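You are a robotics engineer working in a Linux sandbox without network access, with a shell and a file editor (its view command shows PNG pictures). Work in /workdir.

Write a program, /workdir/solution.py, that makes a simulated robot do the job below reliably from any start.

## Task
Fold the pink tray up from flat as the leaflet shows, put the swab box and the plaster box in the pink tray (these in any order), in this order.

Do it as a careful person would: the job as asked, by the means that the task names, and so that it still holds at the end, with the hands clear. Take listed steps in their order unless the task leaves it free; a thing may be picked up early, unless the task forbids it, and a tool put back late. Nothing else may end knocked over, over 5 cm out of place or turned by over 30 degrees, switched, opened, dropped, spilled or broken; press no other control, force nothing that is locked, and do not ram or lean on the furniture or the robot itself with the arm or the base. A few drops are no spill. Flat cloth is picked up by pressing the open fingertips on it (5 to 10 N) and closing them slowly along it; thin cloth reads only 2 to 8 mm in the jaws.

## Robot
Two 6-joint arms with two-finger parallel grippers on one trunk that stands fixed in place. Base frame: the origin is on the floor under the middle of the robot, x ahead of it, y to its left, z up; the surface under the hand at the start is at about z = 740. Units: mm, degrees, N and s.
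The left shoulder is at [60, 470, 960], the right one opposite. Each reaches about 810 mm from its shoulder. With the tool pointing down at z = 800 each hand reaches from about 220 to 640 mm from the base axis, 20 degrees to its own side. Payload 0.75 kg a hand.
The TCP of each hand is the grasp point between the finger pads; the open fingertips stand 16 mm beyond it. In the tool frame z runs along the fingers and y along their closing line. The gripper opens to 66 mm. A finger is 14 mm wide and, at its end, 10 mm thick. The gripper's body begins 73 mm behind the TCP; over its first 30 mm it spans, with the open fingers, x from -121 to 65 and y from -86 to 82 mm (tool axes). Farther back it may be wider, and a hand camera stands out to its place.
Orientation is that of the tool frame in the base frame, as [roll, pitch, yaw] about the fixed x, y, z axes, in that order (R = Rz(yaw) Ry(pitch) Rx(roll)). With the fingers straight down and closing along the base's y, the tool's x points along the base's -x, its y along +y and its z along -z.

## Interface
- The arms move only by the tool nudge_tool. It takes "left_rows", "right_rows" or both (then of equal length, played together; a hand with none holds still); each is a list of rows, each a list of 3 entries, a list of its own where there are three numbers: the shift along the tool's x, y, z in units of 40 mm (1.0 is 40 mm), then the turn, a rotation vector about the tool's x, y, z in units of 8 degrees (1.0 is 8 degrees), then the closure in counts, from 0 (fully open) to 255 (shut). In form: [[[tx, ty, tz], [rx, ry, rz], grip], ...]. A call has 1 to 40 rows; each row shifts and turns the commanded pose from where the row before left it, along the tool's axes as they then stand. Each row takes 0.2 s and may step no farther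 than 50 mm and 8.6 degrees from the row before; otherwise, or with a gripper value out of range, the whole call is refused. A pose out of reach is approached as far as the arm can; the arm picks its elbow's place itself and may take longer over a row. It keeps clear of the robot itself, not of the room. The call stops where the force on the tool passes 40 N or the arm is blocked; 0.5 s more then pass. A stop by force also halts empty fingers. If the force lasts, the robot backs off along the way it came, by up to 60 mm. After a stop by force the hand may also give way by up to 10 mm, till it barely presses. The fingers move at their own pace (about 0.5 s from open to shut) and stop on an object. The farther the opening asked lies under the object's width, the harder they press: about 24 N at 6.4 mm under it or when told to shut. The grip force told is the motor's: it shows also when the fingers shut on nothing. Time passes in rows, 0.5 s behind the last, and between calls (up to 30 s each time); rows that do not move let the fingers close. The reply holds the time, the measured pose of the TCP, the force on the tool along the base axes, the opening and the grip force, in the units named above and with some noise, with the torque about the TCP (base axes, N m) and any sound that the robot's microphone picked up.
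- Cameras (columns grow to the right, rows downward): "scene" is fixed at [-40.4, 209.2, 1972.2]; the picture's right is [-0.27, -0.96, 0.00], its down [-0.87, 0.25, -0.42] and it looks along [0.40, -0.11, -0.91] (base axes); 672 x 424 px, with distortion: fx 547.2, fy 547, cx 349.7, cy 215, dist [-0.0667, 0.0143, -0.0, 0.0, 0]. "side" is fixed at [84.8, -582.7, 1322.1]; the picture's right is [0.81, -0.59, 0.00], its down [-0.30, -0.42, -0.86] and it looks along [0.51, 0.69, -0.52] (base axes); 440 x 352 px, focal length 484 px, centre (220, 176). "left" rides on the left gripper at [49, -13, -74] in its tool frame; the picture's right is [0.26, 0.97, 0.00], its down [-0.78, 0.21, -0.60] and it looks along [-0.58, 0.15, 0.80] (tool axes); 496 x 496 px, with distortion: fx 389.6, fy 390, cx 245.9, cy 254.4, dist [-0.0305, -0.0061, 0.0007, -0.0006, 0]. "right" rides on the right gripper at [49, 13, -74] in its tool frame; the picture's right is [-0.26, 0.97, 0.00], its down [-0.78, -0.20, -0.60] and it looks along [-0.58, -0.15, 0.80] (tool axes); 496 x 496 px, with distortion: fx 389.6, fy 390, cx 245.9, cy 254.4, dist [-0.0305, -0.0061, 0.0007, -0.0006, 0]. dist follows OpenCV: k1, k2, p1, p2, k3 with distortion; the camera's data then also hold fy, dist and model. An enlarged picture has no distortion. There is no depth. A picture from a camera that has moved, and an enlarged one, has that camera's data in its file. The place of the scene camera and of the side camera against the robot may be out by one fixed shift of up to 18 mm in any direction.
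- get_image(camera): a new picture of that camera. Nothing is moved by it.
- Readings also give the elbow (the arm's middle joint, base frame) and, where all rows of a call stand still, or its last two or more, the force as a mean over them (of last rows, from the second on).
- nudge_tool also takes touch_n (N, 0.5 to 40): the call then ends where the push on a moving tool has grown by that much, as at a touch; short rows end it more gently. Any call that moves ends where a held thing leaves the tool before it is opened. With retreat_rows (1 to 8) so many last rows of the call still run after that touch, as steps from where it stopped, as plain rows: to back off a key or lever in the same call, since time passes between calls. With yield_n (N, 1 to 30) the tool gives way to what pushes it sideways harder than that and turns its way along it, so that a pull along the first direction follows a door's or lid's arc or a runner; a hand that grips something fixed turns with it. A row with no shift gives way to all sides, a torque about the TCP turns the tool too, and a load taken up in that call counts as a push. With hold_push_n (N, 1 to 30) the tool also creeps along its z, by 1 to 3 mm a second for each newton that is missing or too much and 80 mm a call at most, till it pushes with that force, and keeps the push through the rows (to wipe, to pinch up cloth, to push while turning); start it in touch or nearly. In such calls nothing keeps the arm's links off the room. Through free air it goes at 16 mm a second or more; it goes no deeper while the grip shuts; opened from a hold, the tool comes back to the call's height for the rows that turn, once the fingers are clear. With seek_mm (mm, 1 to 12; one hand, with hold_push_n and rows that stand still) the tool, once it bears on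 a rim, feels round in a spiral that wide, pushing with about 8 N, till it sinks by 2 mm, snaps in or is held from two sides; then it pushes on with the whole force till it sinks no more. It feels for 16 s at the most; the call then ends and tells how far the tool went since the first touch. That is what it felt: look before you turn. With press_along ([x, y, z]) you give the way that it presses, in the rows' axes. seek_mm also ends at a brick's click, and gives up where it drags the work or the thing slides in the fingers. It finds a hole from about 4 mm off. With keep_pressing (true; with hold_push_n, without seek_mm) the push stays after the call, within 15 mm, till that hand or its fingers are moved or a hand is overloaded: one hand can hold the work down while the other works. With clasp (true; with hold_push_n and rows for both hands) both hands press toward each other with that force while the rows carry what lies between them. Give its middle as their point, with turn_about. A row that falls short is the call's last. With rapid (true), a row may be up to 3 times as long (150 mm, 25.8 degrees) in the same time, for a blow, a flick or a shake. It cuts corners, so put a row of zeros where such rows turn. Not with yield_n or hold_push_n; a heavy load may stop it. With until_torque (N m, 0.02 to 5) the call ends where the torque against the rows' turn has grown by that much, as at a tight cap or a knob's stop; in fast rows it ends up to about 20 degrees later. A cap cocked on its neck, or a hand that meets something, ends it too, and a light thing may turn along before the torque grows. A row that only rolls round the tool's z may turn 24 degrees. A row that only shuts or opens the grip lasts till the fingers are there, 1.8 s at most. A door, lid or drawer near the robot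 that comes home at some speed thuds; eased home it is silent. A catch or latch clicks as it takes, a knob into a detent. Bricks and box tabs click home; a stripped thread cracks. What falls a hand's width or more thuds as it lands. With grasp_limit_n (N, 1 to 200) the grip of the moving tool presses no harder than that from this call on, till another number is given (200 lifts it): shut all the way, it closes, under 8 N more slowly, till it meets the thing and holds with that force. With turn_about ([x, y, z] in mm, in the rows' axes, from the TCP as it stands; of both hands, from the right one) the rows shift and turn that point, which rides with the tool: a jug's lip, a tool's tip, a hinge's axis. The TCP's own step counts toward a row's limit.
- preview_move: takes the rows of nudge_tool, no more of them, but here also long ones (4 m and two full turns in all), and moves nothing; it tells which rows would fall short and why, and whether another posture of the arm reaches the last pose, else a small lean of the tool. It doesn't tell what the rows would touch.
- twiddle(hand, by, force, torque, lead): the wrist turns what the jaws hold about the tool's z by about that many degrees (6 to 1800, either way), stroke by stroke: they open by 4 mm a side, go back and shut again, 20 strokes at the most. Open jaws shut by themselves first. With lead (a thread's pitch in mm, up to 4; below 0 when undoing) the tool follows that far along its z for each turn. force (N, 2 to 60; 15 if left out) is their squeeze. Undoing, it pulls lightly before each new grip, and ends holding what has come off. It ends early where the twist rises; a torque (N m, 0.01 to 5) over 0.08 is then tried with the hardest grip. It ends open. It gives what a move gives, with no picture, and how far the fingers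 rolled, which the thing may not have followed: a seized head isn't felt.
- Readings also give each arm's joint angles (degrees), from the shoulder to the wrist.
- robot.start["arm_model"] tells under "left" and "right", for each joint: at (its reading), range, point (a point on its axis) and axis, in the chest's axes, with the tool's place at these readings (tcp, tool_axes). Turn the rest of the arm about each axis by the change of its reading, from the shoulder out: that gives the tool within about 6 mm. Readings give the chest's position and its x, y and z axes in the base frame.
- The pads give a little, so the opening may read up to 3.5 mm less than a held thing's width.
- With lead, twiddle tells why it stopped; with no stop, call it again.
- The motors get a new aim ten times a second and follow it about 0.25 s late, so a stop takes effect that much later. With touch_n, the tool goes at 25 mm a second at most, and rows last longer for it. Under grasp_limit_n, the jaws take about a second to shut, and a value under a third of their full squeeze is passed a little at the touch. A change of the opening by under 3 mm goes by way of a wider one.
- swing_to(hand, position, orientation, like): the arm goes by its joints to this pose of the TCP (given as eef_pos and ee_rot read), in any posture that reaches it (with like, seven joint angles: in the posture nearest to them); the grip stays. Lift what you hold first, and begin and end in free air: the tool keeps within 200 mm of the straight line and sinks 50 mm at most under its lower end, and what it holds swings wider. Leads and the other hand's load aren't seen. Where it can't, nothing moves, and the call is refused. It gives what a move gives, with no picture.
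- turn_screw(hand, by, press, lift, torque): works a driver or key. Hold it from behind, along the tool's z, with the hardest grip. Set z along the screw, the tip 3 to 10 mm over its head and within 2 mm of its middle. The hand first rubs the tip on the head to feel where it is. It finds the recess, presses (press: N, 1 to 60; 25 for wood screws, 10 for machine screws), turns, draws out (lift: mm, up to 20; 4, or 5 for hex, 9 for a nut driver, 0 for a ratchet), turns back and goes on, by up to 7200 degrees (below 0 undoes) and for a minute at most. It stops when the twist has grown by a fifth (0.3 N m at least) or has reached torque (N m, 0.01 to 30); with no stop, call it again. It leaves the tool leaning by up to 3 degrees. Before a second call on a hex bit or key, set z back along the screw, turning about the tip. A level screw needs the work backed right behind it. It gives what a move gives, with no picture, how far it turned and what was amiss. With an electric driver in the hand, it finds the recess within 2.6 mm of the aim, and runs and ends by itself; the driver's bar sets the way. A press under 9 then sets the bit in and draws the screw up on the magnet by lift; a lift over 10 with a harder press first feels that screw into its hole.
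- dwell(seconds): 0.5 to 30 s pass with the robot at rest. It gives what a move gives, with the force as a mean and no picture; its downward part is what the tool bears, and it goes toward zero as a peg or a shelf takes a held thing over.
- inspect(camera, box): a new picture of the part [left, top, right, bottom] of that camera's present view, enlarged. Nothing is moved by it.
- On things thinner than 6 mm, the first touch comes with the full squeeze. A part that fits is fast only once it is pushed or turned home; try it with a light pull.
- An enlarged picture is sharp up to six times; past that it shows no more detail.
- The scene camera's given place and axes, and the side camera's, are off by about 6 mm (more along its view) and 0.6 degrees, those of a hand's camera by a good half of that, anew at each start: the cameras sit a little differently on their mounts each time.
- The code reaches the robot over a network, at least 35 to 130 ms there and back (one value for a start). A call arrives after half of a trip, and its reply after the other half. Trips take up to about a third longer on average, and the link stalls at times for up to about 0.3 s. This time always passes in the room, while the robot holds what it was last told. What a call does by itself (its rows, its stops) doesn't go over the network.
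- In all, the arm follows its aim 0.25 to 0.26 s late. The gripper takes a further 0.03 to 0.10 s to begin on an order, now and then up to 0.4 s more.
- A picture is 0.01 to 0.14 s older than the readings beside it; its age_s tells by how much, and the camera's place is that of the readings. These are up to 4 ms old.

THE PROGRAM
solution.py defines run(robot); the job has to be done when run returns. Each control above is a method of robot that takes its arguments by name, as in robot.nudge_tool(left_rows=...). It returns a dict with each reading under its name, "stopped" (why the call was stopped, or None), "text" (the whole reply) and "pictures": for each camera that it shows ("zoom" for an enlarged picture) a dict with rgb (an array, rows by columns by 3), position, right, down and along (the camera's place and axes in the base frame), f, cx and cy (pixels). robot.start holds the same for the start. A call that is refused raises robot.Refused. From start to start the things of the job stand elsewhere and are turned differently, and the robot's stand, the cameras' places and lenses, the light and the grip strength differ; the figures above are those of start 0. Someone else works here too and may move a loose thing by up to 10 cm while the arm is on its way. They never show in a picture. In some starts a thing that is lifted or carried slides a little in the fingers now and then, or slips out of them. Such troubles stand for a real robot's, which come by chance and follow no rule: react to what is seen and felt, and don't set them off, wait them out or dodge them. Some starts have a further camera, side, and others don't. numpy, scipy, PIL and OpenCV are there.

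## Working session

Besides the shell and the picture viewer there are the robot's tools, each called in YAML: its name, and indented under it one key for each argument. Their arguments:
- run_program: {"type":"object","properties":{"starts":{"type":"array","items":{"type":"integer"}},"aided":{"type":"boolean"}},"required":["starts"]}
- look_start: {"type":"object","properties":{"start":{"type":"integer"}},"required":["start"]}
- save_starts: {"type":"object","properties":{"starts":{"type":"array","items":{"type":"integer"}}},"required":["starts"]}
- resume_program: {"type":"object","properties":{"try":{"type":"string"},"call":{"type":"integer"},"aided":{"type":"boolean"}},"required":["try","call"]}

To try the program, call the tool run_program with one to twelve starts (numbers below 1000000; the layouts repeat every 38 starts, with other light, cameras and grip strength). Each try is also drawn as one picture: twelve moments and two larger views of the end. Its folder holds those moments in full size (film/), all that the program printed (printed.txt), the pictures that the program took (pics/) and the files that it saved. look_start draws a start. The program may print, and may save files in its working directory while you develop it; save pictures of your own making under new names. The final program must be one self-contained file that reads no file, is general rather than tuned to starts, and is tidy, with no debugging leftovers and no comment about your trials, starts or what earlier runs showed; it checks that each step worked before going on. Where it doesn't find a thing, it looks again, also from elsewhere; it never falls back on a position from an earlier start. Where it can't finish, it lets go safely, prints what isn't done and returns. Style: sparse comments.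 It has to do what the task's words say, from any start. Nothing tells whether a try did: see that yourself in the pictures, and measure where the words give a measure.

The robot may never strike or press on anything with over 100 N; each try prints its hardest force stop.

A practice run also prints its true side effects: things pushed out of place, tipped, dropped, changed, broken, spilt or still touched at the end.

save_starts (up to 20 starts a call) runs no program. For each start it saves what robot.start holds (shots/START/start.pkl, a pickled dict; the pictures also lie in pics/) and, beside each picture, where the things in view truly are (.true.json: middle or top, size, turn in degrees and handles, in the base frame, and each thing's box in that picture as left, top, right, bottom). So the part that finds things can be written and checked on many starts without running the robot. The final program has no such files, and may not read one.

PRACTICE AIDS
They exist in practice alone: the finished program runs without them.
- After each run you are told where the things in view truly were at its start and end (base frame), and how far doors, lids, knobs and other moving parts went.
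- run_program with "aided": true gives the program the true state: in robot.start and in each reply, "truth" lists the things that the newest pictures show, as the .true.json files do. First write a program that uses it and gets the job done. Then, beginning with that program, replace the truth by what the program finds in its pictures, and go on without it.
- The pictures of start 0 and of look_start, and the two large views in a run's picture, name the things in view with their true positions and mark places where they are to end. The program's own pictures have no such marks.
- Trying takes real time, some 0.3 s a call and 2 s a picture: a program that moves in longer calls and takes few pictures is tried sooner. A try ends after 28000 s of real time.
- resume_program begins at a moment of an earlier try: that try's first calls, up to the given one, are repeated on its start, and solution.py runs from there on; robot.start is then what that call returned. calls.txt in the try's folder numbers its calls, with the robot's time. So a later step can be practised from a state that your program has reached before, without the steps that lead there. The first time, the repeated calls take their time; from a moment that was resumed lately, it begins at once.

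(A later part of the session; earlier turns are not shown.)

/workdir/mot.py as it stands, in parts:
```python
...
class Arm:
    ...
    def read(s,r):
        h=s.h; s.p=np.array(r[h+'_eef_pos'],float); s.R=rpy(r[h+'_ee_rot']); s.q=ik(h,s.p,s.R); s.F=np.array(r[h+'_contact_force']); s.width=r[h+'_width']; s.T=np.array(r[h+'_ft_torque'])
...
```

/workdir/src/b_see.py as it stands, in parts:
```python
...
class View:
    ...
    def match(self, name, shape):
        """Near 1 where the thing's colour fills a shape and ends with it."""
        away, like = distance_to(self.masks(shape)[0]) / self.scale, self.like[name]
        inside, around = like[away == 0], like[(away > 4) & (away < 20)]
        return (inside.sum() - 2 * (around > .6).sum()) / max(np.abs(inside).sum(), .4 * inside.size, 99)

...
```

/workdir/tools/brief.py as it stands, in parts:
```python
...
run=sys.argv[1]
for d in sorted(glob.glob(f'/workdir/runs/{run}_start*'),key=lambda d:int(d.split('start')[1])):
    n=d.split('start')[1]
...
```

```bash
cd /workdir; awk '$1>=148 && $1<=169' runs/057_start2/calls.log | cut -c1-190; awk '$1>=245 && $1<=292' runs/057_start2/calls.log | cut -c1-150
```

```text
149 hold:784 l[-10 10 7] e[-0 3 1] F[-5 -5 -14] w0 | [383 -33 -90] [83 0 -33 -33 0 0 0 0 0 0 1 0]
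150 lift_edge:795 r[13 125 76] e[1 -2 -6] F[-4 5 0] w0 | [383 -33 -90] [83 0 -33 -33 0 0 0 0 0 0 1 0]
151 lift_edge:799 r[11 127 5] e[-1 2 4] F[-5 3 -17] w0 | [383 -33 -90] [83 0 -33 -33 0 0 0 0 0 0 1 0]
152 lift_edge:805 l[-10 10 7] e[-1 3 0] F[1 6 -16] w0 r[8 118 5] e[-4 0 -0] F[-0 -7 -2] w0 | [383 -32 -90] [83 0 -33 -33 0 0 0 0 0 0 1 0]
153 lift_edge:810 r[10 117 8] e[0 0 0] F[-3 4 -0] w0 | [382 -31 -90] [83 1 -33 -32 1 0 1 0 0 0 1 0]
154 let_go:723 l[-12 7 80] e[-3 -5 -10] F[1 1 2] w0 r[12 114 81] e[2 -3 -9] F[-1 0 2] w0 | [378 -32 -91] [83 1 -32 -32 1 0 1 0 0 0 1 0]
155 park:566 l[-416 -90 172] e[-0 0 2] F[-2 -3 -0] w0 r[382 -95 172] e[-3 -2 2] F[0 -2 -0] w0 | [378 -32 -91] [83 1 -32 -32 1 0 1 0 0 0 1 0]
156 from_hand:585 l[-189 6 144] e[-3 1 -5] F[5 3 0] w66 | [378 -32 -91] [83 1 -32 -32 1 0 1 0 0 0 1 0]
158 park:566 l[-413 -90 172] e[2 1 2] F[-2 -3 -1] w66 | [378 -32 -91] [83 1 -32 -32 1 0 1 0 0 0 1 0]
163 hold:784 l[-33 -32 6] e[-1 3 1] F[0 -0 -22] w0 | [379 -34 -91] [83 1 -32 -33 1 0 1 0 0 0 1 0]
164 lift_edge:795 r[28 106 80] e[0 -2 -2] F[-3 4 -0] w0 | [379 -34 -91] [83 1 -32 -33 0 0 1 0 0 0 1 0]
165 lift_edge:799 r[26 106 24] e[-2 1 -1] F[0 0 -1] w0 | [379 -34 -91] [83 1 -32 -33 0 0 1 0 0 0 1 0]
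166 lift_edge:805 l[-33 -32 6] e[-1 3 2] F[1 6 -17] w0 r[29 97 17] e[0 -1 -8] F[3 -5 1] w0 | [380 -34 -91] [83 1 -32 -33 0 0 1 0 0 0 1 0]
167 lift_edge:812 r[28 72 31] e[-0 1 -3] F[4 -4 2] w0 | [380 -34 -91] [83 1 -32 -33 0 0 1 0 0 0 1 0]
168 fold_wall:846 r[27 32 6] e[0 -5 3] F[-8 9 -13] w0 | [380 -34 -91] [83 1 -32 -33 0 0 1 0 0 0 1 0]
169 fold_wall:850 r[28 86 75] e[1 0 0] F[-1 0 2] w0 | [381 -34 -91] [83 1 -32 -33 0 0 1 0 0 0 1 0]
246 hold:784 l[12 3 6] e[1 3 2] F[-1 -0 -19] w0 | [388 -49 -90] [83 80 83 90 87 89 0 0 0 0 0 0]
247 lift_edge:795 r[211 1 81] e[1 -0 -0] F[-2 2 -1] w0 | [388 -49 -90] [83 80 83 90 87 89 0 0 0 0 0 -0]
248 lift_edge:799 r[208 3 2] e[0 1 3] F[-8 10 -13] w0 | [388 -49 -90] [83 80 83 90 87 89 0 0 0 0 0 -0]
249 lift_edge:805 l[12 3 6] e[1 3 2] F[3 0 -19] w0 r[199 1 4] e[-2 -1 2] F[-12 2 -1] w0 | [388 -49 -90] [83 80 83 90 87 89 0 0 0 0 0 0]
250 lift_edge:810 r[192 1 33] e[-3 -1 -1] F[-4 -3 2] w0 | [388 -49 -90] [83 80 83 90 87 89 0 0 0 6 13 12]
251 lift_edge:810 r[168 -1 65] e[1 -2 -3] F[-2 -1 2] w0 | [388 -49 -90] [83 80 83 90 87 89 0 0 0 22 31 14]
252 lift_edge:812 r[159 -0 73] e[0 -2 1] F[-4 4 -1] w0 | [388 -49 -90] [83 80 83 90 87 89 0 0 0 30 32 13]
253 lift_flap:903 r[187 -1 83] e[-1 -2 -2] F[-1 0 1] w0 | [388 -49 -90] [83 80 83 90 87 89 0 0 0 8 12 0]
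254 from_hand:585 l[-428 -100 171] e[1 1 1] F[-2 -3 2] w0 r[167 106 146] e[-1 -1 -2] F[-3 3 -0] w66 | [387 -47 -90] [83 80 83 90 87 89 0 0 0 8 12 0]
256 park:566 r[369 -93 172] e[-2 -1 2] F[1 -2 -0] w66 | [387 -47 -90] [83 80 83 90 87 89 0 0 0 8 12 0]
258 hold:784 l[-33 3 6] e[1 3 2] F[-4 -3 -20] w0 | [390 -50 -90] [83 80 83 90 87 89 0 0 0 8 12 0]
259 roll_flap:924 r[210 -1 83] e[1 0 -0] F[-2 2 -0] w0 | [390 -50 -90] [83 80 83 90 87 89 0 0 0 8 12 0]
260 roll_flap:927 r[194 -1 10] e[3 1 -2] F[-4 3 -1] w0 | [390 -50 -90] [83 80 83 90 87 89 0 0 0 8 12 0]
261 roll_flap:933 r[178 3 62] e[4 2 -2] F[-3 1 -0] w66 | [390 -50 -90] [83 80 83 90 87 89 0 0 0 33 47 11]
262 roll_flap:941 r[145 3 68] e[1 1 -1] F[-3 3 -1] w66 | [390 -50 -90] [83 80 83 90 87 89 0 0 0 61 50 10]
263 roll_flap:941 r[116 2 63] e[1 1 -2] F[-3 2 -1] w66 | [390 -50 -90] [83 80 83 90 87 89 0 0 0 85 48 9]
264 roll_flap:941 r[106 2 63] e[4 1 -1] F[-4 2 -2] w65 | [390 -50 -90] [83 80 83 106 87 102 0 0 0 92 56 10]
265 roll_flap:941 r[99 4 52] e[2 2 2] F[-7 4 -8] w65 | [390 -50 -90] [82 81 83 118 87 111 0 0 0 94 64 24]
266 roll_flap:941 r[85 5 48] e[0 3 9] F[-8 6 -16] w39 | [390 -50 -90] [82 83 83 107 87 111 0 0 0 93 60 39]
267 roll_flap:941 r[79 6 41] e[-5 4 10] F[-0 1 -16] w29 | [390 -50 -90] [82 83 83 101 87 104 0 0 0 92 32 82]
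268 roll_flap:941 r[83 2 21] e[0 1 1] F[-2 -0 -6] w23 | [390 -50 -90] [83 82 83 93 87 93 0 0 0 91 64 86]
269 roll_flap:941 r[84 2 8] e[1 1 -3] F[2 -1 -2] w23 | [390 -50 -90] [83 83 83 89 87 89 0 0 0 89 62 97]
270 roll_flap:945 r[91 2 6] e[1 0 -3] F[6 -5 1] w6 | [390 -49 -90] [84 84 83 90 87 90 0 0 0 90 66 114]
271 roll_flap:952 r[91 2 6] e[-0 0 -0] F[-3 1 -7] w6 | [390 -49 -90] [84 84 83 90 87 90 0 0 0 90 66 114]
272 roll_flap:956 r[91 2 5] e[-0 0 2] F[1 1 -17] w6 | [390 -49 -90] [84 84 83 90 87 90 0 0 0 90 66 114]
273 roll_flap:960 r[91 2 6] e[0 -0 0] F[1 -1 1] w10 | [390 -49 -90] [84 84 83 90 87 90 0 0 0 90 62 115]
274 roll_flap:963 r[85 1 14] e[1 -1 0] F[-1 0 1] w66 | [390 -49 -90] [83 81 83 88 87 88 0 0 0 60 36 67]
275 roll_flap:965 r[84 1 83] e[1 -1 -2] F[-0 0 2] w66 | [390 -49 -90] [83 81 83 88 87 88 0 0 0 51 36 67]
276 from_hand:585 l[-429 -100 171] e[1 1 1] F[-2 -4 -0] w0 r[168 107 147] e[-0 -0 -1] F[-2 3 -0] w66 | [389 -48 -90] [83 80 83 88 87 88 0 0 0 51 36 67
278 park:566 r[368 -93 173] e[-2 -0 3] F[2 -3 1] w66 | [389 -48 -90] [83 80 83 88 87 88 0 0 0 51 36 67]
280 hold:784 l[-33 3 6] e[1 3 2] F[0 1 -24] w0 | [391 -51 -90] [83 80 83 88 87 88 0 0 0 51 36 67]
281 roll_flap:924 r[103 -2 82] e[2 0 -1] F[-2 2 -0] w0 | [391 -51 -90] [83 80 83 88 87 88 0 0 0 51 36 67]
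282 roll_flap:927 r[82 -0 52] e[-1 1 3] F[-4 3 -5] w0 | [391 -51 -90] [86 87 83 112 87 120 0 0 0 69 42 74]
283 roll_flap:933 r[165 1 46] e[-0 -0 -2] F[4 -3 2] w66 | [391 -51 -90] [83 81 83 90 87 79 0 0 0 36 37 70]
284 roll_flap:941 r[142 3 70] e[-1 1 1] F[-2 1 -0] w66 | [391 -51 -90] [83 81 83 90 87 79 0 0 0 40 36 67]
285 roll_flap:941 r[116 2 63] e[1 0 -2] F[-3 2 -1] w66 | [391 -51 -90] [83 81 83 90 87 79 0 0 0 40 36 67]
286 roll_flap:941 r[102 1 62] e[0 -0 -2] F[-3 3 1] w66 | [391 -51 -90] [83 81 83 90 87 79 0 0 0 40 36 67]
287 roll_flap:941 r[98 2 49] e[1 0 -1] F[-3 2 -1] w66 | [391 -51 -90] [83 81 83 90 87 79 0 0 0 40 36 67]
288 roll_flap:941 r[85 2 47] e[0 1 8] F[-8 8 -17] w41 | [391 -51 -90] [83 82 83 92 87 97 0 0 0 51 60 56]
289 roll_flap:941 r[82 3 47] e[-2 2 16] F[-9 10 -32] w30 | [391 -51 -90] [86 85 83 125 87 125 0 0 0 59 101 11]
290 roll_flap:941 r[82 0 32] e[0 0 0] F[-0 -1 1] w30 | [392 -51 -90] [77 76 83 129 87 128 0 0 0 29 138 29]
291 let_go:723 l[-36 1 82] e[-2 -1 -8] F[-0 0 2] w0 r[81 1 99] e[-1 0 9] F[-1 0 3] w66 | [392 -50 -90] [77 76 83 129 87 128 0 0 0 29 137 30]
292 park:566 l[-433 -104 172] e[-0 -2 2] F[-1 -3 0] w0 r[365 -98 175] e[-2 -1 5] F[0 -3 -0] w66 | [392 -50 -90] [77 76 83 129 87 128 0 0 0 29 137 30]
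```

```bash
cd /workdir; cat > tools/rolls.py <<'E'
"""rolls.py RUN.. : each roll as tip u,z : outer/top/inner (ear)"""
import sys,glob,re,numpy as np
for run in sys.argv[1].split(','):
  for d in sorted(glob.glob(f'/workdir/runs/{run}_start*'),key=lambda d:int(d.split('start')[1])):
    if sys.argv[2:] and d.split('start')[1] not in sys.argv[2:]: continue
    rows=[];
    def flush():
        if len(rows)>3: print(d.split('/')[-1].replace('_start','/'),rows[0][0],rows[0][1],' '.join(r[2] for r in rows[1:11]),'..',' '.join(r[3] for r in rows[11:15:2]),rows[-1][3])
        rows.clear()
    for l in open(d+'/calls.log'):
        m=re.match(r'(\d+) roll_flap:\d+ (\w)\[(.*?)\] e.*? F\[(.*?)\] w(\d+) \| \[.*?\] \[(.*?)\]',l)
        if not m: flush(); continue
        p=np.array(m[3].split(),float); A=np.array(m[6].split(),float).astype(int); R=m[2]=='r'; f=A[9:12] if R else A[6:9]; e=max(A[[3,5]] if R else A[[2,4]]); F=float(m[4].split()[2])
        a=f'{f[0]}/{f[1]}/{f[2]}'
        rows.append((m[1],m[2],f'{abs(p[0])-float(m[5])/2:.0f},{p[2]:.0f}:{a}'+(f'e{e}' if e>96 else '')+(f'F{-F:.0f}' if F<-9 else ''),a))
    flush()
E
python tools/rolls.py 056,057 | awk '!/057\/2 (3|4|5)/'
```

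```text
056/0 208 r 193,6:5/15/0 145,61:25/56/11 114,63:46/68/11 85,64:74/61/9 70,64:86/65/9 65,52:90/68/25 65,41:91/76/42 68,32:88/89/48 68,20:90/92/57 70,11:89/96/64 .. 90/76/105 89/88/92 89/87/92
057/2 259 r 194,10:8/12/0 145,62:33/47/11 112,68:61/50/10 83,63:85/48/9 74,63:92/56/10e106 66,52:94/64/24e118 66,48:93/60/39e111F16 64,41:92/32/82e104F16 72,21:91/64/86 72,8:89/62/97 .. 90/66/114 90/66/114 51/36/67
057/2 281 r 82,52:69/42/74e120 132,46:36/37/70 109,70:40/36/67 83,63:40/36/67 69,62:40/36/67 65,49:40/36/67 64,47:51/60/56e97F17 67,47:59/101/11e125F32 67,32:29/138/29e129 ..  29/138/29
057/3 204 r 194,5:5/16/0 144,60:27/55/11 111,65:53/64/10 84,64:78/59/8 70,64:90/60/9 66,52:91/75/17 66,43:91/77/35e100 67,33:88/95/36 70,23:90/103/44 71,8:90/103/56 .. 90/77/104 90/88/92 89/87/92
057/3 238 l 194,6:7/9/-1 145,62:28/49/12 113,67:53/56/12 84,62:76/58/11 72,64:86/62/11 63,49:91/84/11 64,40:91/83/34e98 67,31:88/93/42 66,20:89/99/48 72,11:89/100/59 .. 90/72/108 90/87/93 89/88/93
057/4 280 r 195,5:6/12/-1 145,61:30/50/11 113,66:55/57/11 85,63:80/54/10 71,63:91/59/11 67,51:92/72/20e100 66,40:90/93/25 68,31:89/101/33 68,23:91/103/40 70,8:90/103/55 .. 90/73/108 90/82/98 89/82/97
057/4 320 l 196,6:6/11/0 145,62:31/49/13 112,66:58/54/11 83,63:83/49/9 72,63:91/58/11 66,50:91/83/11 65,41:91/84/28e99 68,30:89/99/33 71,21:90/102/45 72,9:90/103/55 .. 90/73/108 90/88/93 89/88/93
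057/9 214 r 196,4:0/19/3 145,62:31/54/10 114,68:57/55/10 84,64:81/55/9 72,63:91/59/10 65,51:93/65/26e112 65,42:92/48/65e102 70,31:90/68/69 72,19:90/72/79 75,9:89/70/89 .. 90/73/107 90/74/106 51/42/62
057/9 236 r 84,52:68/48/67e117 134,47:39/42/63 110,69:39/42/62 82,64:39/42/62 69,62:39/42/62 64,49:39/42/62 66,46:50/68/50e100F17 70,45:54/127/-17e122F37 72,45:51/118/-3e132 ..  51/118/-3
057/9 294 r 114,61:49/75/8 140,57:48/68/7 111,68:51/68/7 82,64:67/74/8 70,63:66/82/14 61,52:73/72/33e101 62,48:79/80/27e104F16 64,49:92/77/17e101F37 64,50:92/75/18e105 ..  92/75/18
057/9 314 r 99,62:62/74/7 142,56:51/68/7 111,68:51/68/7 83,64:67/73/7 70,63:69/81/13 61,52:75/70/36e99 64,47:74/68/46e99F17 68,30:88/93/45 70,20:89/97/54 70,10:89/100/58 .. 90/73/107 90/89/92 89/89/92
057/9 348 l 192,9:7/13/0 144,63:28/51/11 111,65:50/64/10 84,65:75/60/8 70,63:85/67/10 66,50:86/88/10 65,44:91/84/25e101 67,31:88/97/39 66,23:90/98/46 70,9:90/102/56 .. 90/74/106 90/88/92 89/88/92
057/22 206 r 195,4:5/14/-1 146,61:28/52/11 112,64:52/63/11 85,64:80/54/8 71,64:90/60/10 65,52:92/65/28e103 66,39:89/80/41 67,32:88/86/45 70,21:90/97/52 70,10:90/101/55 .. 90/72/108 90/83/98 89/83/96
057/22 246 l 196,4:5/12/-1 146,61:28/53/12 112,65:54/61/12 85,63:79/56/10 70,63:90/60/10 63,49:90/83/11 64,40:91/80/33e98 66,31:90/100/29 71,23:90/101/44 72,13:90/101/55 .. 90/81/99 90/87/94 89/88/93
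057/30 210 r 194,5:5/13/0 145,60:26/54/13 114,63:47/67/12 86,64:74/60/9 69,64:87/64/10 64,52:91/66/26e97 66,39:90/80/40 68,31:88/91/44 71,19:89/98/54 69,10:89/100/56 .. 90/72/108 90/88/93 89/87/93
057/30 244 l 194,10:4/17/3 144,61:32/50/11 111,67:59/53/10 83,64:84/48/8 72,63:91/58/10 64,49:91/85/9e98 65,41:91/81/32e98 69,31:89/99/32 70,18:90/100/49 73,10:90/100/58 .. 90/73/107 90/79/101 89/81/98
```

```bash
cd /workdir; python - <<'E'
import glob,re
for d in sorted(glob.glob('runs/05[67]_start*')):
    L=open(d+'/calls.log').read().split('\n'); out=[]
    for i,l in enumerate(L):
        m=re.match(r'(\d+) roll_flap:(\d+) (\w)\[(.*?)\] e\[(.*?)\] F\[(.*?)\] w(\d+) \| \[.*?\] \[(.*?)\]',l)
        if m and int(m[2])>=943 and int(m[2])<=960:
            A=m[8].split(); f=A[9:12] if m[3]=='r' else A[6:9]
            if int(m[1])>330 and 'start2' in d and '22' not in d: continue
            out.append((int(m[1]),f"{m[3]}{m[4].split()[0]},{m[4].split()[2]} F{m[6].split()[0]},{m[6].split()[2]} w{m[7]} {'/'.join(f)}"))
    last=0
    for n,s in out:
        print(('\n'+d[5:]+' '+str(n)+' ' if n>last+1 else ' | ')+s,end=''); last=n
    print('\n   floor z of holders:',sorted({(m[1],int(m[2])) for l in L for m in [re.match(r'\d+ hold:\d+ (\w)\[\S+ \S+ (\S+)\]',l)] if m}),end='')
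E
```

```text
056_start0 219 r88,9 F7,2 w6 90/76/105 | r89,9 F-4,-2 w6 90/76/105 | r89,6 F4,-10 w6 89/88/92 | r89,4 F-0,-4 w10 89/87/92
   floor z of holders: [('l', 6), ('r', 6), ('r', 7), ('r', 8)]
   floor z of holders: [('l', 5), ('l', 6), ('l', 7), ('r', 6)]
057_start2 270 r91,6 F6,1 w6 90/66/114 | r91,6 F-3,-7 w6 90/66/114 | r91,5 F1,-17 w6 90/66/114 | r91,6 F1,1 w10 90/62/115
057_start2 324 r90,7 F4,0 w0 9/143/38 | r90,7 F2,-5 w0 7/143/38 | r92,6 F-2,-13 w4 -0/147/34 | r91,6 F3,-2 w10 -0/147/34
   floor z of holders: [('l', 6), ('l', 7), ('l', 8), ('r', 6), ('r', 7)]
057_start22 217 r90,8 F7,3 w6 90/72/108 | r90,8 F-2,-0 w6 90/72/108 | r90,8 F-0,-11 w6 90/83/98 | r91,7 F-1,0 w10 89/83/96
057_start22 257 l-91,11 F-3,1 w7 90/81/99 | l-92,13 F-1,2 w7 90/81/99 | l-93,11 F-1,-8 w6 90/87/94 | l-92,10 F-2,-1 w11 89/88/93
   floor z of holders: [('l', 6), ('r', 6), ('r', 7), ('r', 9)]
057_start3 215 r90,9 F3,5 w6 90/77/104 | r90,9 F-4,-0 w6 90/78/103 | r90,7 F-1,-11 w6 90/88/92 | r92,5 F-1,-2 w10 90/87/92
057_start3 249 l-89,10 F-8,3 w6 90/72/108 | l-90,11 F0,6 w6 90/72/108 | l-89,9 F-3,-11 w6 90/87/93 | l-91,7 F2,-1 w10 89/88/93
   floor z of holders: [('l', 6), ('r', 6), ('r', 7), ('r', 8)]
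057_start30 221 r89,9 F8,-2 w6 90/72/108 | r89,9 F-4,-0 w6 90/72/108 | r89,8 F4,-16 w6 90/88/93 | r90,7 F-3,-2 w10 89/87/93
057_start30 255 l-91,9 F-4,5 w6 90/73/107 | l-91,9 F-2,2 w6 90/73/107 | l-91,8 F1,-14 w6 90/79/101 | l-93,8 F0,-0 w10 90/81/99
   floor z of holders: [('l', 5), ('l', 6), ('r', 5), ('r', 6), ('r', 7), ('r', 8)]
057_start4 291 r91,8 F7,5 w6 90/73/108 | r90,8 F-5,-3 w6 90/73/108 | r91,7 F-2,-13 w6 90/82/98 | r91,7 F-2,0 w10 89/82/97
057_start4 331 l-92,8 F-4,4 w6 90/73/108 | l-92,8 F3,-5 w6 90/72/108 | l-92,6 F-1,-13 w6 90/88/93 | l-92,6 F-0,-0 w10 89/88/93
   floor z of holders: [('l', 6), ('r', 6), ('r', 7), ('r', 8)]
057_start9 225 r94,8 F5,0 w6 90/73/107 | r93,7 F2,-12 w6 90/73/107 | r93,6 F1,-12 w6 90/74/106 | r94,6 F1,-1 w10 90/70/108
057_start9 325 r90,9 F7,3 w6 90/73/107 | r90,9 F-1,1 w6 90/73/107 | r89,8 F1,-12 w6 90/89/92 | r91,8 F-0,-1 w10 89/89/92
057_start9 359 l-88,9 F-6,3 w6 90/74/106 | l-88,9 F2,1 w6 90/74/106 | l-89,8 F-1,-11 w6 90/88/92 | l-91,5 F-3,-1 w10 90/88/92
   floor z of holders: [('l', 6), ('l', 7), ('l', 8), ('r', 6), ('r', 7)]
```

```bash
cd /workdir; awk '$1>=57 && $1<=110' runs/057_start4/calls.log | grep -v "from_hand\|park" | cut -c1-125; awk '$1>=170 && $1<=176' runs/057_start4/calls.log | cut -c1-150; grep "cal \|drag" runs/057_start4/log.txt | cut -c1-150
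```

```text
58 drag:766 l[-87 6 11] e[-0 0 -1] F[0 -0 -2] w0 r[90 6 10] e[2 -1 -2] F[-2 1 -2] w0 | [392 139 -86] [0 0 -0 0 0 0 0 -0 -0 0 
59 press:734 l[-91 1 3] e[-4 -5 -7] F[0 0 -1] w0 r[89 6 8] e[1 -0 -1] F[-1 0 -11] w0 | [392 140 -86] [0 0 -0 0 -0 0 -0 -0 -0 
60 press:734 l[-91 0 -0] e[-4 -5 -3] F[7 3 -11] w0 r[89 7 8] e[1 -0 0] F[-3 2 -14] w0 | [392 140 -86] [0 0 0 0 0 0 0 0 0 0 0 
61 press:734 l[-91 1 -0] e[-4 -5 0] F[12 8 -21] w0 r[89 7 8] e[1 -0 0] F[-3 2 -12] w0 | [392 140 -86] [0 0 0 0 0 0 0 0 0 0 0 
62 slide:756 l[-91 0 0] e[-1 -0 0] F[4 -1 -6] w0 r[89 6 8] e[-1 -0 0] F[6 -5 -9] w0 | [392 140 -86] [0 0 0 0 0 0 0 0 0 0 0 0]
63 slide:756 l[-90 1 0] e[-2 0 1] F[3 1 -7] w0 r[91 5 8] e[-1 -1 0] F[9 -6 -7] w0 | [392 138 -86] [0 0 0 0 0 0 -0 0 0 0 0 0]
64 slide:756 l[-85 1 -0] e[-1 1 0] F[6 2 -10] w0 r[96 5 8] e[1 -1 0] F[9 -4 -10] w0 | [392 134 -86] [0 0 0 0 0 0 0 0 0 -0 0 0
65 slide:756 l[-81 2 0] e[-2 2 0] F[9 5 -14] w0 r[101 5 8] e[0 1 0] F[8 -4 -9] w0 | [393 130 -87] [0 0 0 0 0 0 0 0 0 -0 0 0]
66 slide:756 l[-75 1 -0] e[-2 3 -0] F[8 -0 -11] w0 r[107 3 8] e[1 0 0] F[8 -5 -11] w0 | [392 124 -87] [0 0 0 0 0 0 0 0 0 -0 0
67 slide:756 l[-69 -1 0] e[-2 2 0] F[9 2 -10] w0 r[112 1 8] e[1 -0 0] F[8 -5 -11] w0 | [391 119 -87] [0 0 0 0 0 0 0 0 0 -0 1 
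68 slide:756 l[-64 -2 -0] e[-3 2 -0] F[9 3 -13] w0 r[118 0 8] e[1 0 -0] F[8 -5 -11] w0 | [391 114 -87] [0 0 0 0 0 0 0 0 0 -0 
69 slide:756 l[-57 -2 0] e[-2 3 0] F[9 2 -12] w0 r[123 -2 8] e[1 0 0] F[6 -4 -12] w0 | [391 109 -88] [0 0 0 0 0 0 0 0 0 -0 1 
70 slide:756 l[-49 -1 4] e[0 0 0] F[-1 -0 -1] w0 r[129 -3 8] e[0 0 0] F[-3 3 -5] w0 | [391 105 -88] [0 0 0 0 0 0 -0 0 0 -0 1 
71 let_go:723 l[-54 -2 82] e[-5 -1 -8] F[0 0 3] w0 r[132 -4 80] e[3 -2 -10] F[-1 0 3] w0 | [390 103 -88] [0 0 0 0 0 0 -0 0 0 
77 drag:766 l[-89 5 9] e[-3 -1 -3] F[-1 0 -2] w0 r[87 7 10] e[-0 0 -2] F[-1 0 -1] w0 | [390 103 -88] [0 0 0 0 0 0 -0 0 0 0 1 
78 press:734 l[-90 2 2] e[-3 -4 -7] F[-2 -1 -3] w0 r[87 7 8] e[-0 0 -1] F[1 -1 -9] w0 | [390 103 -88] [0 0 0 0 0 0 -0 0 0 0 1
79 press:734 l[-90 2 0] e[-3 -4 -1] F[9 5 -19] w0 r[87 7 8] e[-0 1 0] F[1 -0 -11] w0 | [390 103 -88] [0 0 0 0 0 0 -0 0 0 0 1 
80 slide:756 l[-90 2 0] e[-1 0 -0] F[4 2 -15] w0 r[87 7 8] e[-1 0 -0] F[3 -3 -13] w0 | [390 103 -88] [0 0 0 0 0 0 -0 0 0 0 1 
81 slide:756 l[-90 2 0] e[-3 0 -0] F[7 4 -16] w0 r[87 7 8] e[-3 0 -0] F[8 -3 -8] w0 | [390 103 -88] [0 0 0 0 0 0 -0 0 0 0 1 0
82 slide:756 l[-82 3 1] e[1 2 0] F[7 4 -9] w0 r[94 7 8] e[-0 1 -0] F[6 -3 -9] w0 | [391 97 -89] [0 0 0 0 0 0 -0 1 0 0 1 0]
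83 slide:756 l[-78 2 1] e[0 2 0] F[5 1 -8] w0 r[99 6 8] e[-0 1 -0] F[8 -4 -8] w0 | [390 94 -88] [0 0 0 0 0 0 -0 1 0 0 1 0]
84 slide:756 l[-76 2 1] e[0 0 0] F[1 3 -5] w0 r[102 5 9] e[0 0 0] F[-5 3 -3] w0 | [390 92 -89] [0 0 0 0 0 0 -0 1 0 0 1 0]
85 let_go:723 l[-79 1 86] e[-3 -0 -4] F[0 -0 3] w0 r[104 4 79] e[2 -1 -11] F[1 0 2] w0 | [389 90 -89] [0 0 0 0 0 0 -0 1 0 0 1
91 drag:766 l[-87 5 11] e[-0 -1 -1] F[-1 -0 -2] w0 r[86 8 11] e[-1 2 -1] F[0 -1 -2] w0 | [389 90 -89] [0 0 0 0 0 0 -0 1 0 0 1
92 press:734 l[-90 2 3] e[-3 -4 -7] F[-1 -1 -1] w0 r[87 7 8] e[-0 1 -2] F[3 -2 -8] w0 | [389 90 -89] [0 0 0 0 0 0 0 1 0 0 1 0
93 press:734 l[-90 2 -0] e[-3 -4 -3] F[5 3 -11] w0 r[87 7 8] e[-0 1 -0] F[-2 1 -12] w0 | [388 90 -89] [0 0 0 0 0 0 -0 1 0 0 1
94 press:734 l[-90 2 -0] e[-3 -4 0] F[11 7 -22] w1 r[87 7 7] e[-0 1 0] F[-2 1 -13] w0 | [388 90 -89] [0 0 0 0 0 0 -0 1 0 0 1 
95 slide:756 l[-90 2 -0] e[-1 -0 0] F[5 1 -8] w0 r[87 7 8] e[-1 0 0] F[-3 3 -14] w0 | [388 90 -89] [0 0 0 0 0 0 -0 1 0 0 1 0]
96 slide:756 l[-90 2 0] e[-3 0 0] F[6 5 -7] w0 r[87 7 7] e[-3 0 -0] F[6 -3 -8] w0 | [389 90 -89] [0 0 0 0 0 0 -0 1 0 0 1 0]
97 slide:756 l[-83 3 0] e[0 1 0] F[8 5 -13] w0 r[94 7 8] e[-0 1 0] F[6 -0 -8] w0 | [390 85 -89] [0 0 0 0 0 0 0 1 0 0 1 0]
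98 slide:756 l[-79 2 0] e[-1 2 1] F[6 0 -11] w0 r[99 6 8] e[-1 1 0] F[8 -5 -8] w0 | [389 81 -89] [0 0 0 0 0 0 -0 1 0 0 1 0]
99 slide:756 l[-73 1 0] e[-1 1 1] F[6 2 -10] w0 r[104 5 7] e[-1 1 -0] F[8 -3 -8] w0 | [388 76 -89] [0 0 0 0 0 0 -0 1 0 0 1 0]
100 slide:756 l[-68 1 -0] e[-1 1 0] F[10 4 -14] w0 r[109 3 7] e[-2 0 -0] F[9 -4 -8] w0 | [388 72 -89] [0 0 0 0 0 0 -0 1 0 0 1
101 slide:756 l[-61 0 0] e[0 1 0] F[5 3 -9] w0 r[116 2 8] e[-1 0 0] F[9 -4 -9] w0 | [387 65 -90] [0 0 0 0 0 0 -0 1 0 0 1 0]
102 slide:756 l[-56 -1 -0] e[-0 1 0] F[4 2 -12] w0 r[121 1 7] e[-2 -0 -0] F[11 -4 -10] w0 | [386 60 -90] [0 0 0 0 0 0 -0 1 0 
103 slide:756 l[-51 -1 -0] e[-0 1 -0] F[6 3 -11] w0 r[127 -0 7] e[-2 -1 -0] F[9 -3 -10] w0 | [386 54 -90] [0 0 0 0 0 0 -0 1 0
104 slide:756 l[-44 -1 -0] e[-0 1 -0] F[7 2 -14] w0 r[132 -1 8] e[-3 -1 0] F[8 -1 -14] w0 | [386 49 -90] [0 0 0 0 0 0 -0 1 0 
105 slide:756 l[-38 -2 -0] e[1 1 -0] F[4 2 -10] w0 r[139 -2 7] e[-2 -1 -0] F[10 -3 -10] w0 | [385 42 -91] [0 0 0 0 0 0 -0 1 0
106 slide:756 l[-33 -3 -0] e[1 1 -0] F[4 1 -10] w0 r[143 -3 7] e[-3 -1 -0] F[11 -3 -10] w0 | [385 37 -91] [0 0 0 0 0 0 -0 1 0
107 slide:756 l[-27 -3 -0] e[0 0 -0] F[5 3 -11] w0 r[150 -4 7] e[-2 -2 -0] F[12 -4 -10] w0 | [384 30 -91] [1 0 0 0 0 0 -0 1 0
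108 slide:756 l[-22 -3 -1] e[0 1 -0] F[7 2 -14] w0 r[156 -5 7] e[-2 -2 -0] F[11 -4 -10] w0 | [384 25 -91] [1 0 0 0 0 0 -0 1 0
109 slide:756 l[-22 -3 -1] e[-0 0 -0] F[3 1 -12] w0 r[156 -5 7] e[-2 -2 -0] F[5 0 -10] w0 | [384 24 -91] [1 0 0 0 0 0 -0 1 0 
110 slide:756 l[-22 -3 -1] e[-0 1 -0] F[4 3 -14] w0 r[156 -5 7] e[-2 -2 -1] F[4 2 -13] w0 | [384 24 -91] [1 0 0 0 0 0 -0 1 0 
171 hold:784 r[9 10 7] e[-1 4 0] F[6 -4 -16] w0 | [388 29 -94] [83 1 -33 -33 0 0 0 1 0 0 1 0]
172 lift_edge:795 l[-15 126 77] e[-3 -1 -6] F[5 6 0] w0 | [388 29 -94] [83 1 -33 -33 0 0 0 1 0 0 1 0]
173 lift_edge:799 l[-13 126 5] e[-0 2 3] F[5 3 -16] w0 | [388 29 -94] [83 1 -33 -33 0 0 0 1 0 0 1 0]
174 lift_edge:805 l[-10 119 5] e[2 2 0] F[-3 -12 -3] w0 r[9 10 7] e[-1 3 0] F[4 3 -19] w0 | [388 29 -94] [83 0 -33 -33 0 0 0 1 0 0 1 0]
175 lift_edge:810 l[-12 117 5] e[0 0 0] F[4 4 0] w0 | [385 28 -93] [83 1 -32 -33 0 1 0 1 0 1 1 0]
176 let_go:723 l[-13 114 81] e[-1 -3 -9] F[-0 0 2] w0 r[12 6 78] e[4 -4 -12] F[-1 -0 3] w0 | [381 28 -92] [83 0 -32 -32 0 1 0 1 0 1 1 0]
  cal left 3 off[0.2 0.0 -0.2 -2.7 -0.8 -2.1] sag[0.02 0.01 -0.00 0.05] bp[-19.6 -4.9 -2.8] mp[2.4 -0.1 2.3]
  cal right 3 off[-1.3 -0.7 0.3 4.5 0.4 2.6] sag[-0.04 0.07 0.05 0.24] bp[-17.8 -17.4 0.2] mp[4.2 -0.1 -0.6]
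drag: a move was cut short (stopped in row 2 (left hand): the force on the tool passed its limit at 40 N (the readings are from after the stop); the c
57-72 t130 drag [363 24 -90] FAILED 
drag: a move was cut short (stopped in row 2 (left hand): the force on the tool passed its limit at 40 N (the readings are from after the stop); the c
76-86 t154 drag [363 24 -90] FAILED 
90-110 t183 drag [363 24 -90]  
  cal left 10 off[1.0 -0.2 0.1 -2.4 -1.0 -1.6] sag[-0.02 0.03 0.21 0.25] bp[-23.7 -10.9 -0.3] mp[2.1 1.0 7.3]
  cal right 10 off[-0.9 -0.7 0.4 4.8 0.4 2.8] sag[0.01 0.01 0.17 0.16] bp[-12.7 -20.3 1.0] mp[5.0 0.6 -3.0]
```

```bash
cd /workdir; awk '$1>=260 && $1<=290' runs/057_start3/calls.log | sed 's/| \(\[[^]]*\]\) \[[^]]*\]/| \1/' | cut -c1-170; grep "cal \|hover" runs/057_start3/log.txt | cut -c1-150; grep -A2 -B4 "^pack:" runs/057_start22/log.txt runs/057_start30/log.txt | cut -d- -f2- | cut -c1-170;  awk '$1>=288 && $1<=300' runs/057_start30/calls.log | sed 's/| \(\[[^]]*\]\) \[[^]]*\]/| \1/' | cut -c1-170; sed -n '275,279p' runs/057_start3/calls.txt | cut -c1-300
```

```text
263 from_hand:585 l[-185 150 93] e[-1 2 -3] F[-0 -1 -2] w66 | [404 61 -89] [549 246 758 117 0] [580 50 758 173 0]
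265 pack:1015 l[-183 148 48] e[0 -0 -2] F[-1 -2 -1] w66 | [404 61 -89] [549 246 758 117 0] [580 50 758 173 0]
266 lower:1006 l[-183 148 18] e[0 0 -1] F[0 -1 -2] w66 | [404 61 -89] [549 246 758 117 0] [580 50 758 173 0]
267 pack:1019 l[-184 148 18] e[-0 0 -1] F[0 -1 -5] w52 | [404 61 -89] [548 247 758 117 0] [580 50 758 173 0]
268 pack:1024 l[-185 145 83] e[-2 -3 -8] F[0 1 3] w52 | [404 61 -89] [545 249 823 117 2] [580 50 758 173 0]
269 pack:1027 l[-39 0 89] e[-1 0 -4] F[1 1 2] w52 | [404 61 -89] [402 101 829 91 1] [580 50 758 173 0]
270 lower:1006 l[-37 2 20] e[1 2 -0] F[-2 -1 -1] w52 | [404 61 -89] [404 99 761 91 1] [580 50 758 173 0]
271 pack:1039 l[-39 -1 76] e[-1 -1 -4] F[1 0 3] w60 | [404 61 -89] [404 99 760 91 0] [580 50 758 173 0]
272 park:566 l[-319 -104 170] e[1 2 0] F[-1 -3 -0] w60 | [404 61 -89] [404 99 760 91 0] [580 50 758 173 0]
277 from_hand:585 l[1 163 89] e[-1 0 -4] F[0 1 -1] w66 | [404 61 -89] [404 99 760 91 0] [580 50 758 173 0]
279 let_go:723 l[1 163 87] e[-1 -0 -5] F[-0 -2 -1] w66 | [404 61 -89] [404 99 760 91 0] [580 50 758 173 0]
280 park:566 l[-319 -107 173] e[1 -0 3] F[-1 -4 -0] w66 | [404 61 -89] [404 99 760 91 0] [580 50 758 173 0]
285 from_hand:585 l[0 165 91] e[-2 2 -1] F[-1 -2 -2] w66 | [404 61 -89] [404 99 760 91 0] [580 50 758 173 0]
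287 park:566 l[-319 -108 172] e[0 -2 2] F[-1 -4 0] w66 | [404 61 -89] [404 99 760 91 0] [580 50 758 173 0]
  cal left 3 off[-1.5 -0.0 0.2 0.9 0.8 2.1] sag[0.02 0.03 -0.06 -0.06] bp[1.8 23.6 0.3] mp[-1.1 2.5 0.2]
  cal right 3 off[-0.5 -0.5 -0.3 -0.1 1.5 3.4] sag[-0.00 0.03 0.02 0.19] bp[-14.2 20.1 1.9] mp[3.0 0.4 -1.9]
  cal left 10 off[-0.9 -0.4 0.2 0.8 0.8 2.6] sag[-0.00 0.09 0.29 0.07] bp[-2.5 21.1 0.0] mp[-1.7 3.2 3.3]
  cal right 10 off[-0.6 -0.7 0.8 -0.3 0.9 3.3] sag[0.02 -0.10 0.20 0.37] bp[-14.3 23.4 1.0] mp[3.6 0.4 -5.7]
    hover d[0.0 0.0 -0.4] m0.99
244-262 t750 roll_flap left  LFE^98 LBE^98 LOW^91 LWT^101 LIW^99
    see [401 35 -90] d[16.6 10.3 -0.4] true[86 86 90 90 90 90 89 88 93 89 88 91] 2:-4 4:-4 7:+8 8:-38 10:-4 m0.97 
    see [400 35 -91] d[15.9 10.4 -0.7] true[86 86 90 90 90 90 89 88 93 89 88 91] 2:-4 4:-4 7:+8 8:-38 10:-4 m0.98 
    boxes [560 212 -44 54 86 36] m0.96 d[2 1 1] z758 t0 [584 -169 -13 54 86 36] m0.99 d[1 -0 -0] z758 t0
runs/057_start22/log.txt:pack: the plaster box is not where it was
270-273 t784 pack plaster box right -1 0 38 FAILED 
    see [400 35 -90] d[15.9 10.4 -0.5] true[86 86 90 90 90 90 89 88 93 89 88 91] 2:-4 4:-4 7:+8 8:-38 10:-4 m0.98 
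-
274-283 t779 pack plaster box right -1 0 38  
    see [391 39 -87] d[-4.1 -13.8 -0.3] true[86 86 90 90 90 90 89 90 90 89 86 93] 3:-8 5:-8 7:-4 9:-5 10:-31 11:+30 m0.83 
    boxes [557 279 -48 54 86 36] m0.98 d[1 -2 1] z758 t0 [397 -3 93 54 86 36] m0.99 d[3 -6 0] z760 t0
    hover d[-1.4 -0.3 0.4] m0.97
runs/057_start30/log.txt:pack: the fingers missed the swab box
288-295 t807 pack swab box left -1 0 -35 FAILED 
    see [391 39 -87] d[-4.0 -13.8 -0.1] true[86 86 90 90 90 90 89 90 90 89 86 93] 3:-8 5:-8 7:-4 9:-5 10:-31 11:+30 m0.83 
289 from_hand:585 l[-231 178 94] e[0 1 -2] F[0 -1 -2] w66 | [395 53 -87] [560 295 758 131 0] [398 17 760 93 0]
291 pack:1015 l[-232 175 48] e[-1 -1 -2] F[-0 -1 -2] w66 | [395 53 -87] [466 268 758 129 0] [398 17 760 93 0]
292 lower:1006 l[-232 176 18] e[-0 0 -1] F[0 -1 -2] w66 | [395 53 -87] [466 268 758 129 0] [398 17 760 93 0]
293 pack:1019 l[-232 176 15] e[-1 -1 -4] F[-0 -1 -2] w42 | [395 53 -87] [466 268 758 129 0] [398 17 760 93 0]
294 let_go:723 l[-232 173 82] e[-0 -3 -8] F[-0 -1 3] w65 | [395 53 -87] [466 268 758 129 0] [398 17 760 93 0]
295 park:566 l[-367 -87 172] e[-1 0 2] F[-1 -3 1] w65 | [395 53 -87] [466 268 758 129 0] [398 17 760 93 0]
300 from_hand:585 l[-211 85 97] e[-2 1 1] F[-0 -1 -1] w65 | [395 53 -87] [466 268 758 129 0] [398 17 760 93 0]
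275 782.7 s inspect
276 783.3 s inspect
277 809.0 s nudge_tool
278 809.1 s get_image
279 810.8 s nudge_tool
```

```bash
cd /workdir; for d in runs/05[67]_start*; do grep -A1 "fold_wall:846\|fold_wall:845" $d/calls.log | grep -v "^--" | sed 's/.*fold_wall:[0-9]* //; s/ w0 | \[[^]]*\]//' | awk '{gsub(/\[/," "); gsub(/\]/," "); if (NR%2==1) printf "%s v%s z%s e%s,%s F%s,%s A%s/%s(%s,%s)", $1,$3,$4,$7,$8,$11,$12,$13,$14,$15,$17; else printf " ->%s/%s | ",$13,$14}'; echo; done
```

```text
l v-36 z15 e-0,7 F9,-22 A156/0(-45,0) ->83/0 | l v42 z17 e5,14 F7,-18 A83/151(-31,-28) ->83/80 | 
r v-37 z15 e-1,6 F8,-21 A156/0(-44,0) ->83/0 | r v44 z16 e6,13 F6,-20 A83/152(-33,-29) ->83/80 | 
r v-39 z14 e-2,5 F11,-25 A157/0(-46,0) ->83/0 | r v32 z6 e-5,3 F9,-13 A83/1(-32,0) ->83/1 | r v43 z17 e6,14 F5,-20 A83/152(-32,-30) ->83/80 | 
l v-39 z14 e-3,5 F10,-22 A158/0(-50,0) ->83/0 | l v39 z16 e2,13 F7,-19 A83/150(-32,-26) ->83/79 | 
l v-39 z14 e-3,6 F11,-24 A156/0(-42,1) ->83/0 | l v44 z16 e6,13 F7,-21 A83/153(-32,-34) ->83/82 | 
l v-40 z14 e-4,5 F12,-25 A156/0(-44,0) ->83/0 | l v43 z15 e6,12 F5,-20 A83/151(-32,-28) ->83/79 | 
l v-37 z15 e0,6 F9,-23 A157/1(-46,0) ->83/1 | l v44 z17 e6,13 F4,-19 A83/152(-32,-29) ->83/80 | 
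r v-38 z14 e-1,6 F8,-23 A157/0(-48,0) ->83/0 | r v42 z17 e5,14 F6,-22 A83/152(-32,-31) ->83/81 | 
```

```bash
cd /workdir; f(){ awk -v a=$2 -v b=$3 '$1>=a && $1<=b' runs/$1/calls.log | grep -v "from_hand\|park\|let_go" | sed 's/| \(\[[^]]*\]\) \[[^]]*\]/| \1/; s/ w0//g' | cut -c1-130; }; f 057_start9 254 286; f 057_start2 299 305; echo; f 057_start22 15 45 | head -24; grep -h "drag\|bench" runs/057_start22/log.txt runs/057_start3/log.txt runs/057_start2/log.txt -A1 | grep -v "^--\|cut short" | cut -c1-60 | head -24
```

```text
255 drag:766 l[-44 7 11] e[0 1 -1] F[2 1 -0] r[45 6 9] e[1 -1 -2] F[1 -1 -2] | [395 -105 -88]
256 press:734 l[-45 5 6] e[-1 -1 -5] F[1 3 -8] r[46 5 6] e[1 -2 -3] F[2 -3 -8] | [395 -105 -88]
257 press:734 l[-45 5 5] e[-1 -1 -0] F[4 2 -16] r[45 5 5] e[1 -2 -0] F[-2 1 -13] | [395 -105 -88]
258 slide:756 l[-45 5 5] e[1 1 -0] F[-5 -5 -8] r[45 5 5] e[1 1 -0] F[-5 -0 -16] | [395 -105 -88]
259 slide:756 l[-45 5 6] e[2 2 1] F[-9 -8 -5] r[45 5 5] e[2 2 0] F[-3 -2 -14] | [395 -105 -88]
260 slide:756 l[-50 2 5] e[0 0 0] F[-3 -4 -8] r[42 1 7] e[0 0 0] F[1 2 -1] | [392 -101 -88]
267 drag:766 l[-45 6 8] e[-1 -0 -4] F[2 1 -1] r[46 7 10] e[2 0 -2] F[1 -1 -1] | [390 -100 -88]
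268 press:734 l[-45 6 5] e[-1 0 -3] F[-0 -1 -12] r[47 6 6] e[2 -1 -3] F[2 -3 -5] | [390 -100 -88]
269 press:734 l[-45 6 5] e[-1 0 0] F[3 2 -15] r[47 6 5] e[2 -0 -1] F[-2 -1 -11] | [390 -100 -88]
270 slide:756 l[-45 6 5] e[1 0 -0] F[-4 -4 -8] r[46 6 5] e[1 1 -0] F[-2 -1 -16] | [390 -100 -88]
271 slide:756 l[-45 6 6] e[2 2 1] F[-10 -7 -5] r[46 6 5] e[2 2 0] F[-3 -3 -15] | [390 -100 -88]
272 slide:756 l[-50 3 6] e[-1 0 1] F[-3 -3 -5] r[44 3 6] e[1 2 1] F[-2 -5 -5] | [387 -97 -88]
273 slide:756 l[-50 2 6] e[0 0 0] F[3 3 -6] r[43 2 6] e[0 0 0] F[-1 2 -5] | [386 -96 -88]
280 drag:766 l[-43 7 13] e[1 1 1] F[-1 0 -1] r[45 7 11] e[0 0 -1] F[0 -1 -2] | [386 -95 -88]
281 press:734 l[-46 4 6] e[-2 -2 -6] F[-2 -2 -4] r[46 5 6] e[1 -2 -4] F[3 0 -6] | [386 -95 -88]
282 press:734 l[-46 4 5] e[-2 -2 -1] F[8 4 -13] r[46 5 5] e[2 -1 -1] F[-2 2 -13] | [385 -95 -88]
283 slide:756 l[-46 4 5] e[0 0 0] F[-6 -5 -6] r[46 5 5] e[0 1 -0] F[-4 1 -17] | [385 -95 -88]
284 slide:756 l[-46 4 6] e[1 1 0] F[-7 -6 -6] r[46 5 5] e[1 2 0] F[-4 -1 -11] | [385 -95 -88]
285 slide:756 l[-50 0 7] e[-1 -1 2] F[-4 -3 -6] r[44 3 6] e[1 2 1] F[-2 -3 -5] | [383 -93 -88]
286 slide:756 l[-53 -2 6] e[0 0 0] F[3 2 -3] r[41 -1 6] e[0 0 0] F[-3 0 -4] | [380 -90 -88]
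300 drag:766 l[-44 7 9] e[0 1 -2] F[0 1 -2] r[45 9 13] e[0 3 2] F[1 -0 -0] | [392 -50 -90]
301 press:734 l[-45 7 6] e[-1 0 -3] F[-1 -1 -8] r[48 5 7] e[4 -1 -6] F[-0 -1 -4] | [391 -50 -90]
302 press:734 l[-45 7 5] e[-1 1 -0] F[5 3 -14] r[48 5 5] e[4 -1 -1] F[-6 3 -11] | [391 -50 -90]
303 slide:756 l[-45 7 5] e[1 0 0] F[-2 0 -13] r[48 5 5] e[1 0 -0] F[-3 0 -14] | [391 -50 -90]
304 slide:756 l[-45 7 6] e[3 1 1] F[-7 -4 -3] r[47 5 6] e[2 1 0] F[-5 0 -12] | [391 -49 -90]
305 slide:756 l[-49 5 10] e[0 0 0] F[0 -1 -0] r[43 2 7] e[0 0 0] F[1 1 -1] | [389 -43 -90]

23 drag:766 l[-89 7 9] e[-1 -0 -3] F[0 -0 -2] r[88 5 7] e[2 1 -5] F[0 -1 -1] | [457 3 -103]
24 press:734 l[-90 7 6] e[-1 -1 -3] F[-2 -1 -9] r[88 3 3] e[1 -1 -4] F[1 -2 -8] | [457 3 -103]
25 press:734 l[-90 7 5] e[-1 -1 0] F[2 2 -14] r[87 3 2] e[1 -1 -0] F[-4 2 -15] | [457 3 -103]
26 slide:756 l[-90 7 5] e[-0 1 0] F[1 -3 -10] r[87 3 2] e[0 1 -0] F[1 -1 -13] | [457 3 -103]
27 slide:756 l[-90 6 6] e[-0 2 1] F[-2 -9 -6] r[87 3 2] e[-0 2 0] F[2 -4 -10] | [457 3 -102]
28 slide:756 l[-90 3 6] e[-1 3 0] F[-1 -8 -8] r[88 2 2] e[0 3 0] F[4 -6 -9] | [455 4 -102]
29 slide:756 l[-91 -6 6] e[-2 1 0] F[0 -8 -10] r[87 -4 2] e[0 1 0] F[2 -5 -11] | [450 5 -102]
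30 slide:756 l[-91 -10 6] e[-2 1 0] F[0 -10 -8] r[88 -7 2] e[0 1 0] F[4 -6 -7] | [447 5 -102]
31 slide:756 l[-90 -15 6] e[-3 2 0] F[-0 -10 -11] r[89 -9 2] e[1 2 0] F[4 -7 -9] | [444 6 -101]
32 slide:756 l[-90 -22 6] e[-4 1 0] F[-1 -9 -9] r[89 -12 2] e[2 3 0] F[3 -8 -8] | [441 6 -100]
33 slide:756 l[-90 -27 6] e[-4 2 0] F[0 -8 -10] r[89 -15 2] e[2 4 0] F[1 -7 -10] | [438 7 -100]
34 slide:756 l[-90 -33 6] e[-5 2 0] F[0 -9 -12] r[89 -18 2] e[3 6 0] F[2 -9 -11] | [434 8 -100]
35 slide:756 l[-90 -38 5] e[-5 2 0] F[1 -10 -10] r[90 -22 2] e[4 6 0] F[2 -9 -11] | [430 8 -99]
36 slide:756 l[-89 -44 6] e[-5 3 0] F[1 -11 -10] r[90 -25 2] e[5 6 0] F[1 -9 -11] | [426 9 -99]
37 slide:756 l[-89 -50 5] e[-6 3 -0] F[1 -12 -12] r[89 -28 2] e[6 8 0] F[-0 -8 -13] | [423 10 -98]
38 slide:756 l[-89 -56 5] e[-6 3 -0] F[1 -9 -11] r[89 -32 2] e[6 8 -0] F[0 -8 -11] | [419 11 -98]
39 slide:756 l[-88 -61 5] e[-7 3 0] F[1 -10 -12] r[89 -35 2] e[6 8 0] F[0 -8 -12] | [415 12 -98]
40 slide:756 l[-88 -68 6] e[-7 2 0] F[0 -10 -11] r[89 -38 2] e[6 8 -0] F[-0 -9 -12] | [411 13 -97]
41 slide:756 l[-87 -73 5] e[-6 3 -0] F[1 -9 -12] r[89 -41 2] e[6 8 0] F[-0 -10 -11] | [407 14 -96]
42 slide:756 l[-87 -78 6] e[-7 3 0] F[0 -10 -11] r[89 -44 2] e[6 8 0] F[0 -10 -12] | [403 15 -96]
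43 slide:756 l[-87 -84 5] e[-6 3 0] F[2 -9 -12] r[89 -48 2] e[6 9 0] F[0 -10 -11] | [399 16 -95]
44 slide:756 l[-86 -90 5] e[-6 3 0] F[1 -9 -11] r[89 -50 2] e[6 9 0] F[1 -11 -11] | [396 16 -94]
45 slide:756 l[-86 -95 5] e[-6 3 -0] F[1 -8 -13] r[89 -54 2] e[6 9 0] F[2 -11 -10] | [392 17 -94]
bench [394 30 -90] left shift [-1 -1 5]
22-47 t74 drag [394 30 -90]  
    see [406 31 -94] d[17.2 11.9 -0.1] true[0 0 0 0 0 0 -0 0
52-63 t98 drag [394 30 -90]  
    see [396 27 -92] d[17.0 12.0 -0.1] true[0 0 0 0 0 0 -0 0
bench [376 62 -90] left shift [0 -0 -1]
22-45 t68 drag [376 62 -90]  
    see [374 57 -94] d[-13.1 19.7 -0.8] true[0 0 1 0 0 0 -0 
50-59 t90 drag [376 62 -90]  
    see [376 64 -90] d[-12.5 19.1 -0.7] true[0 0 1 0 1 0 -0 
bench [376 -12 -90] right shift [-2 -2 8]
    hover d[3.1 5.4 -0.6] m1.00
44-72 t104 drag [376 -12 -90]  
    see [373 4 -96] d[-5.4 15.9 -0.0] true[0 0 0 0 0 0 0 0 0
77-88 t127 drag [376 -12 -90]  
    see [373 -11 -91] d[-4.8 15.7 -0.2] true[0 0 0 0 0 0 0 0
299-307 t812 drag [377 -12 -90] FAILED 
    see [384 -28 -90] d[-5.0 16.1 -0.0] true[77 75 83 129 86
531-543 t1412 drag [377 -12 -90] FAILED 
    see [399 -36 -87] d[-3.0 15.4 0.5] true[78 74 82 90 84 8
547-555 t1434 drag [377 -12 -90] FAILED 
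    see [395 -33 -87] d[-5.4 15.7 0.1] true[78 74 82 90 84 8
559-567 t1455 drag [377 -12 -90] FAILED 
    see [392 -30 -87] d[-5.8 15.7 0.3] true[78 74 82 90 84 8
```

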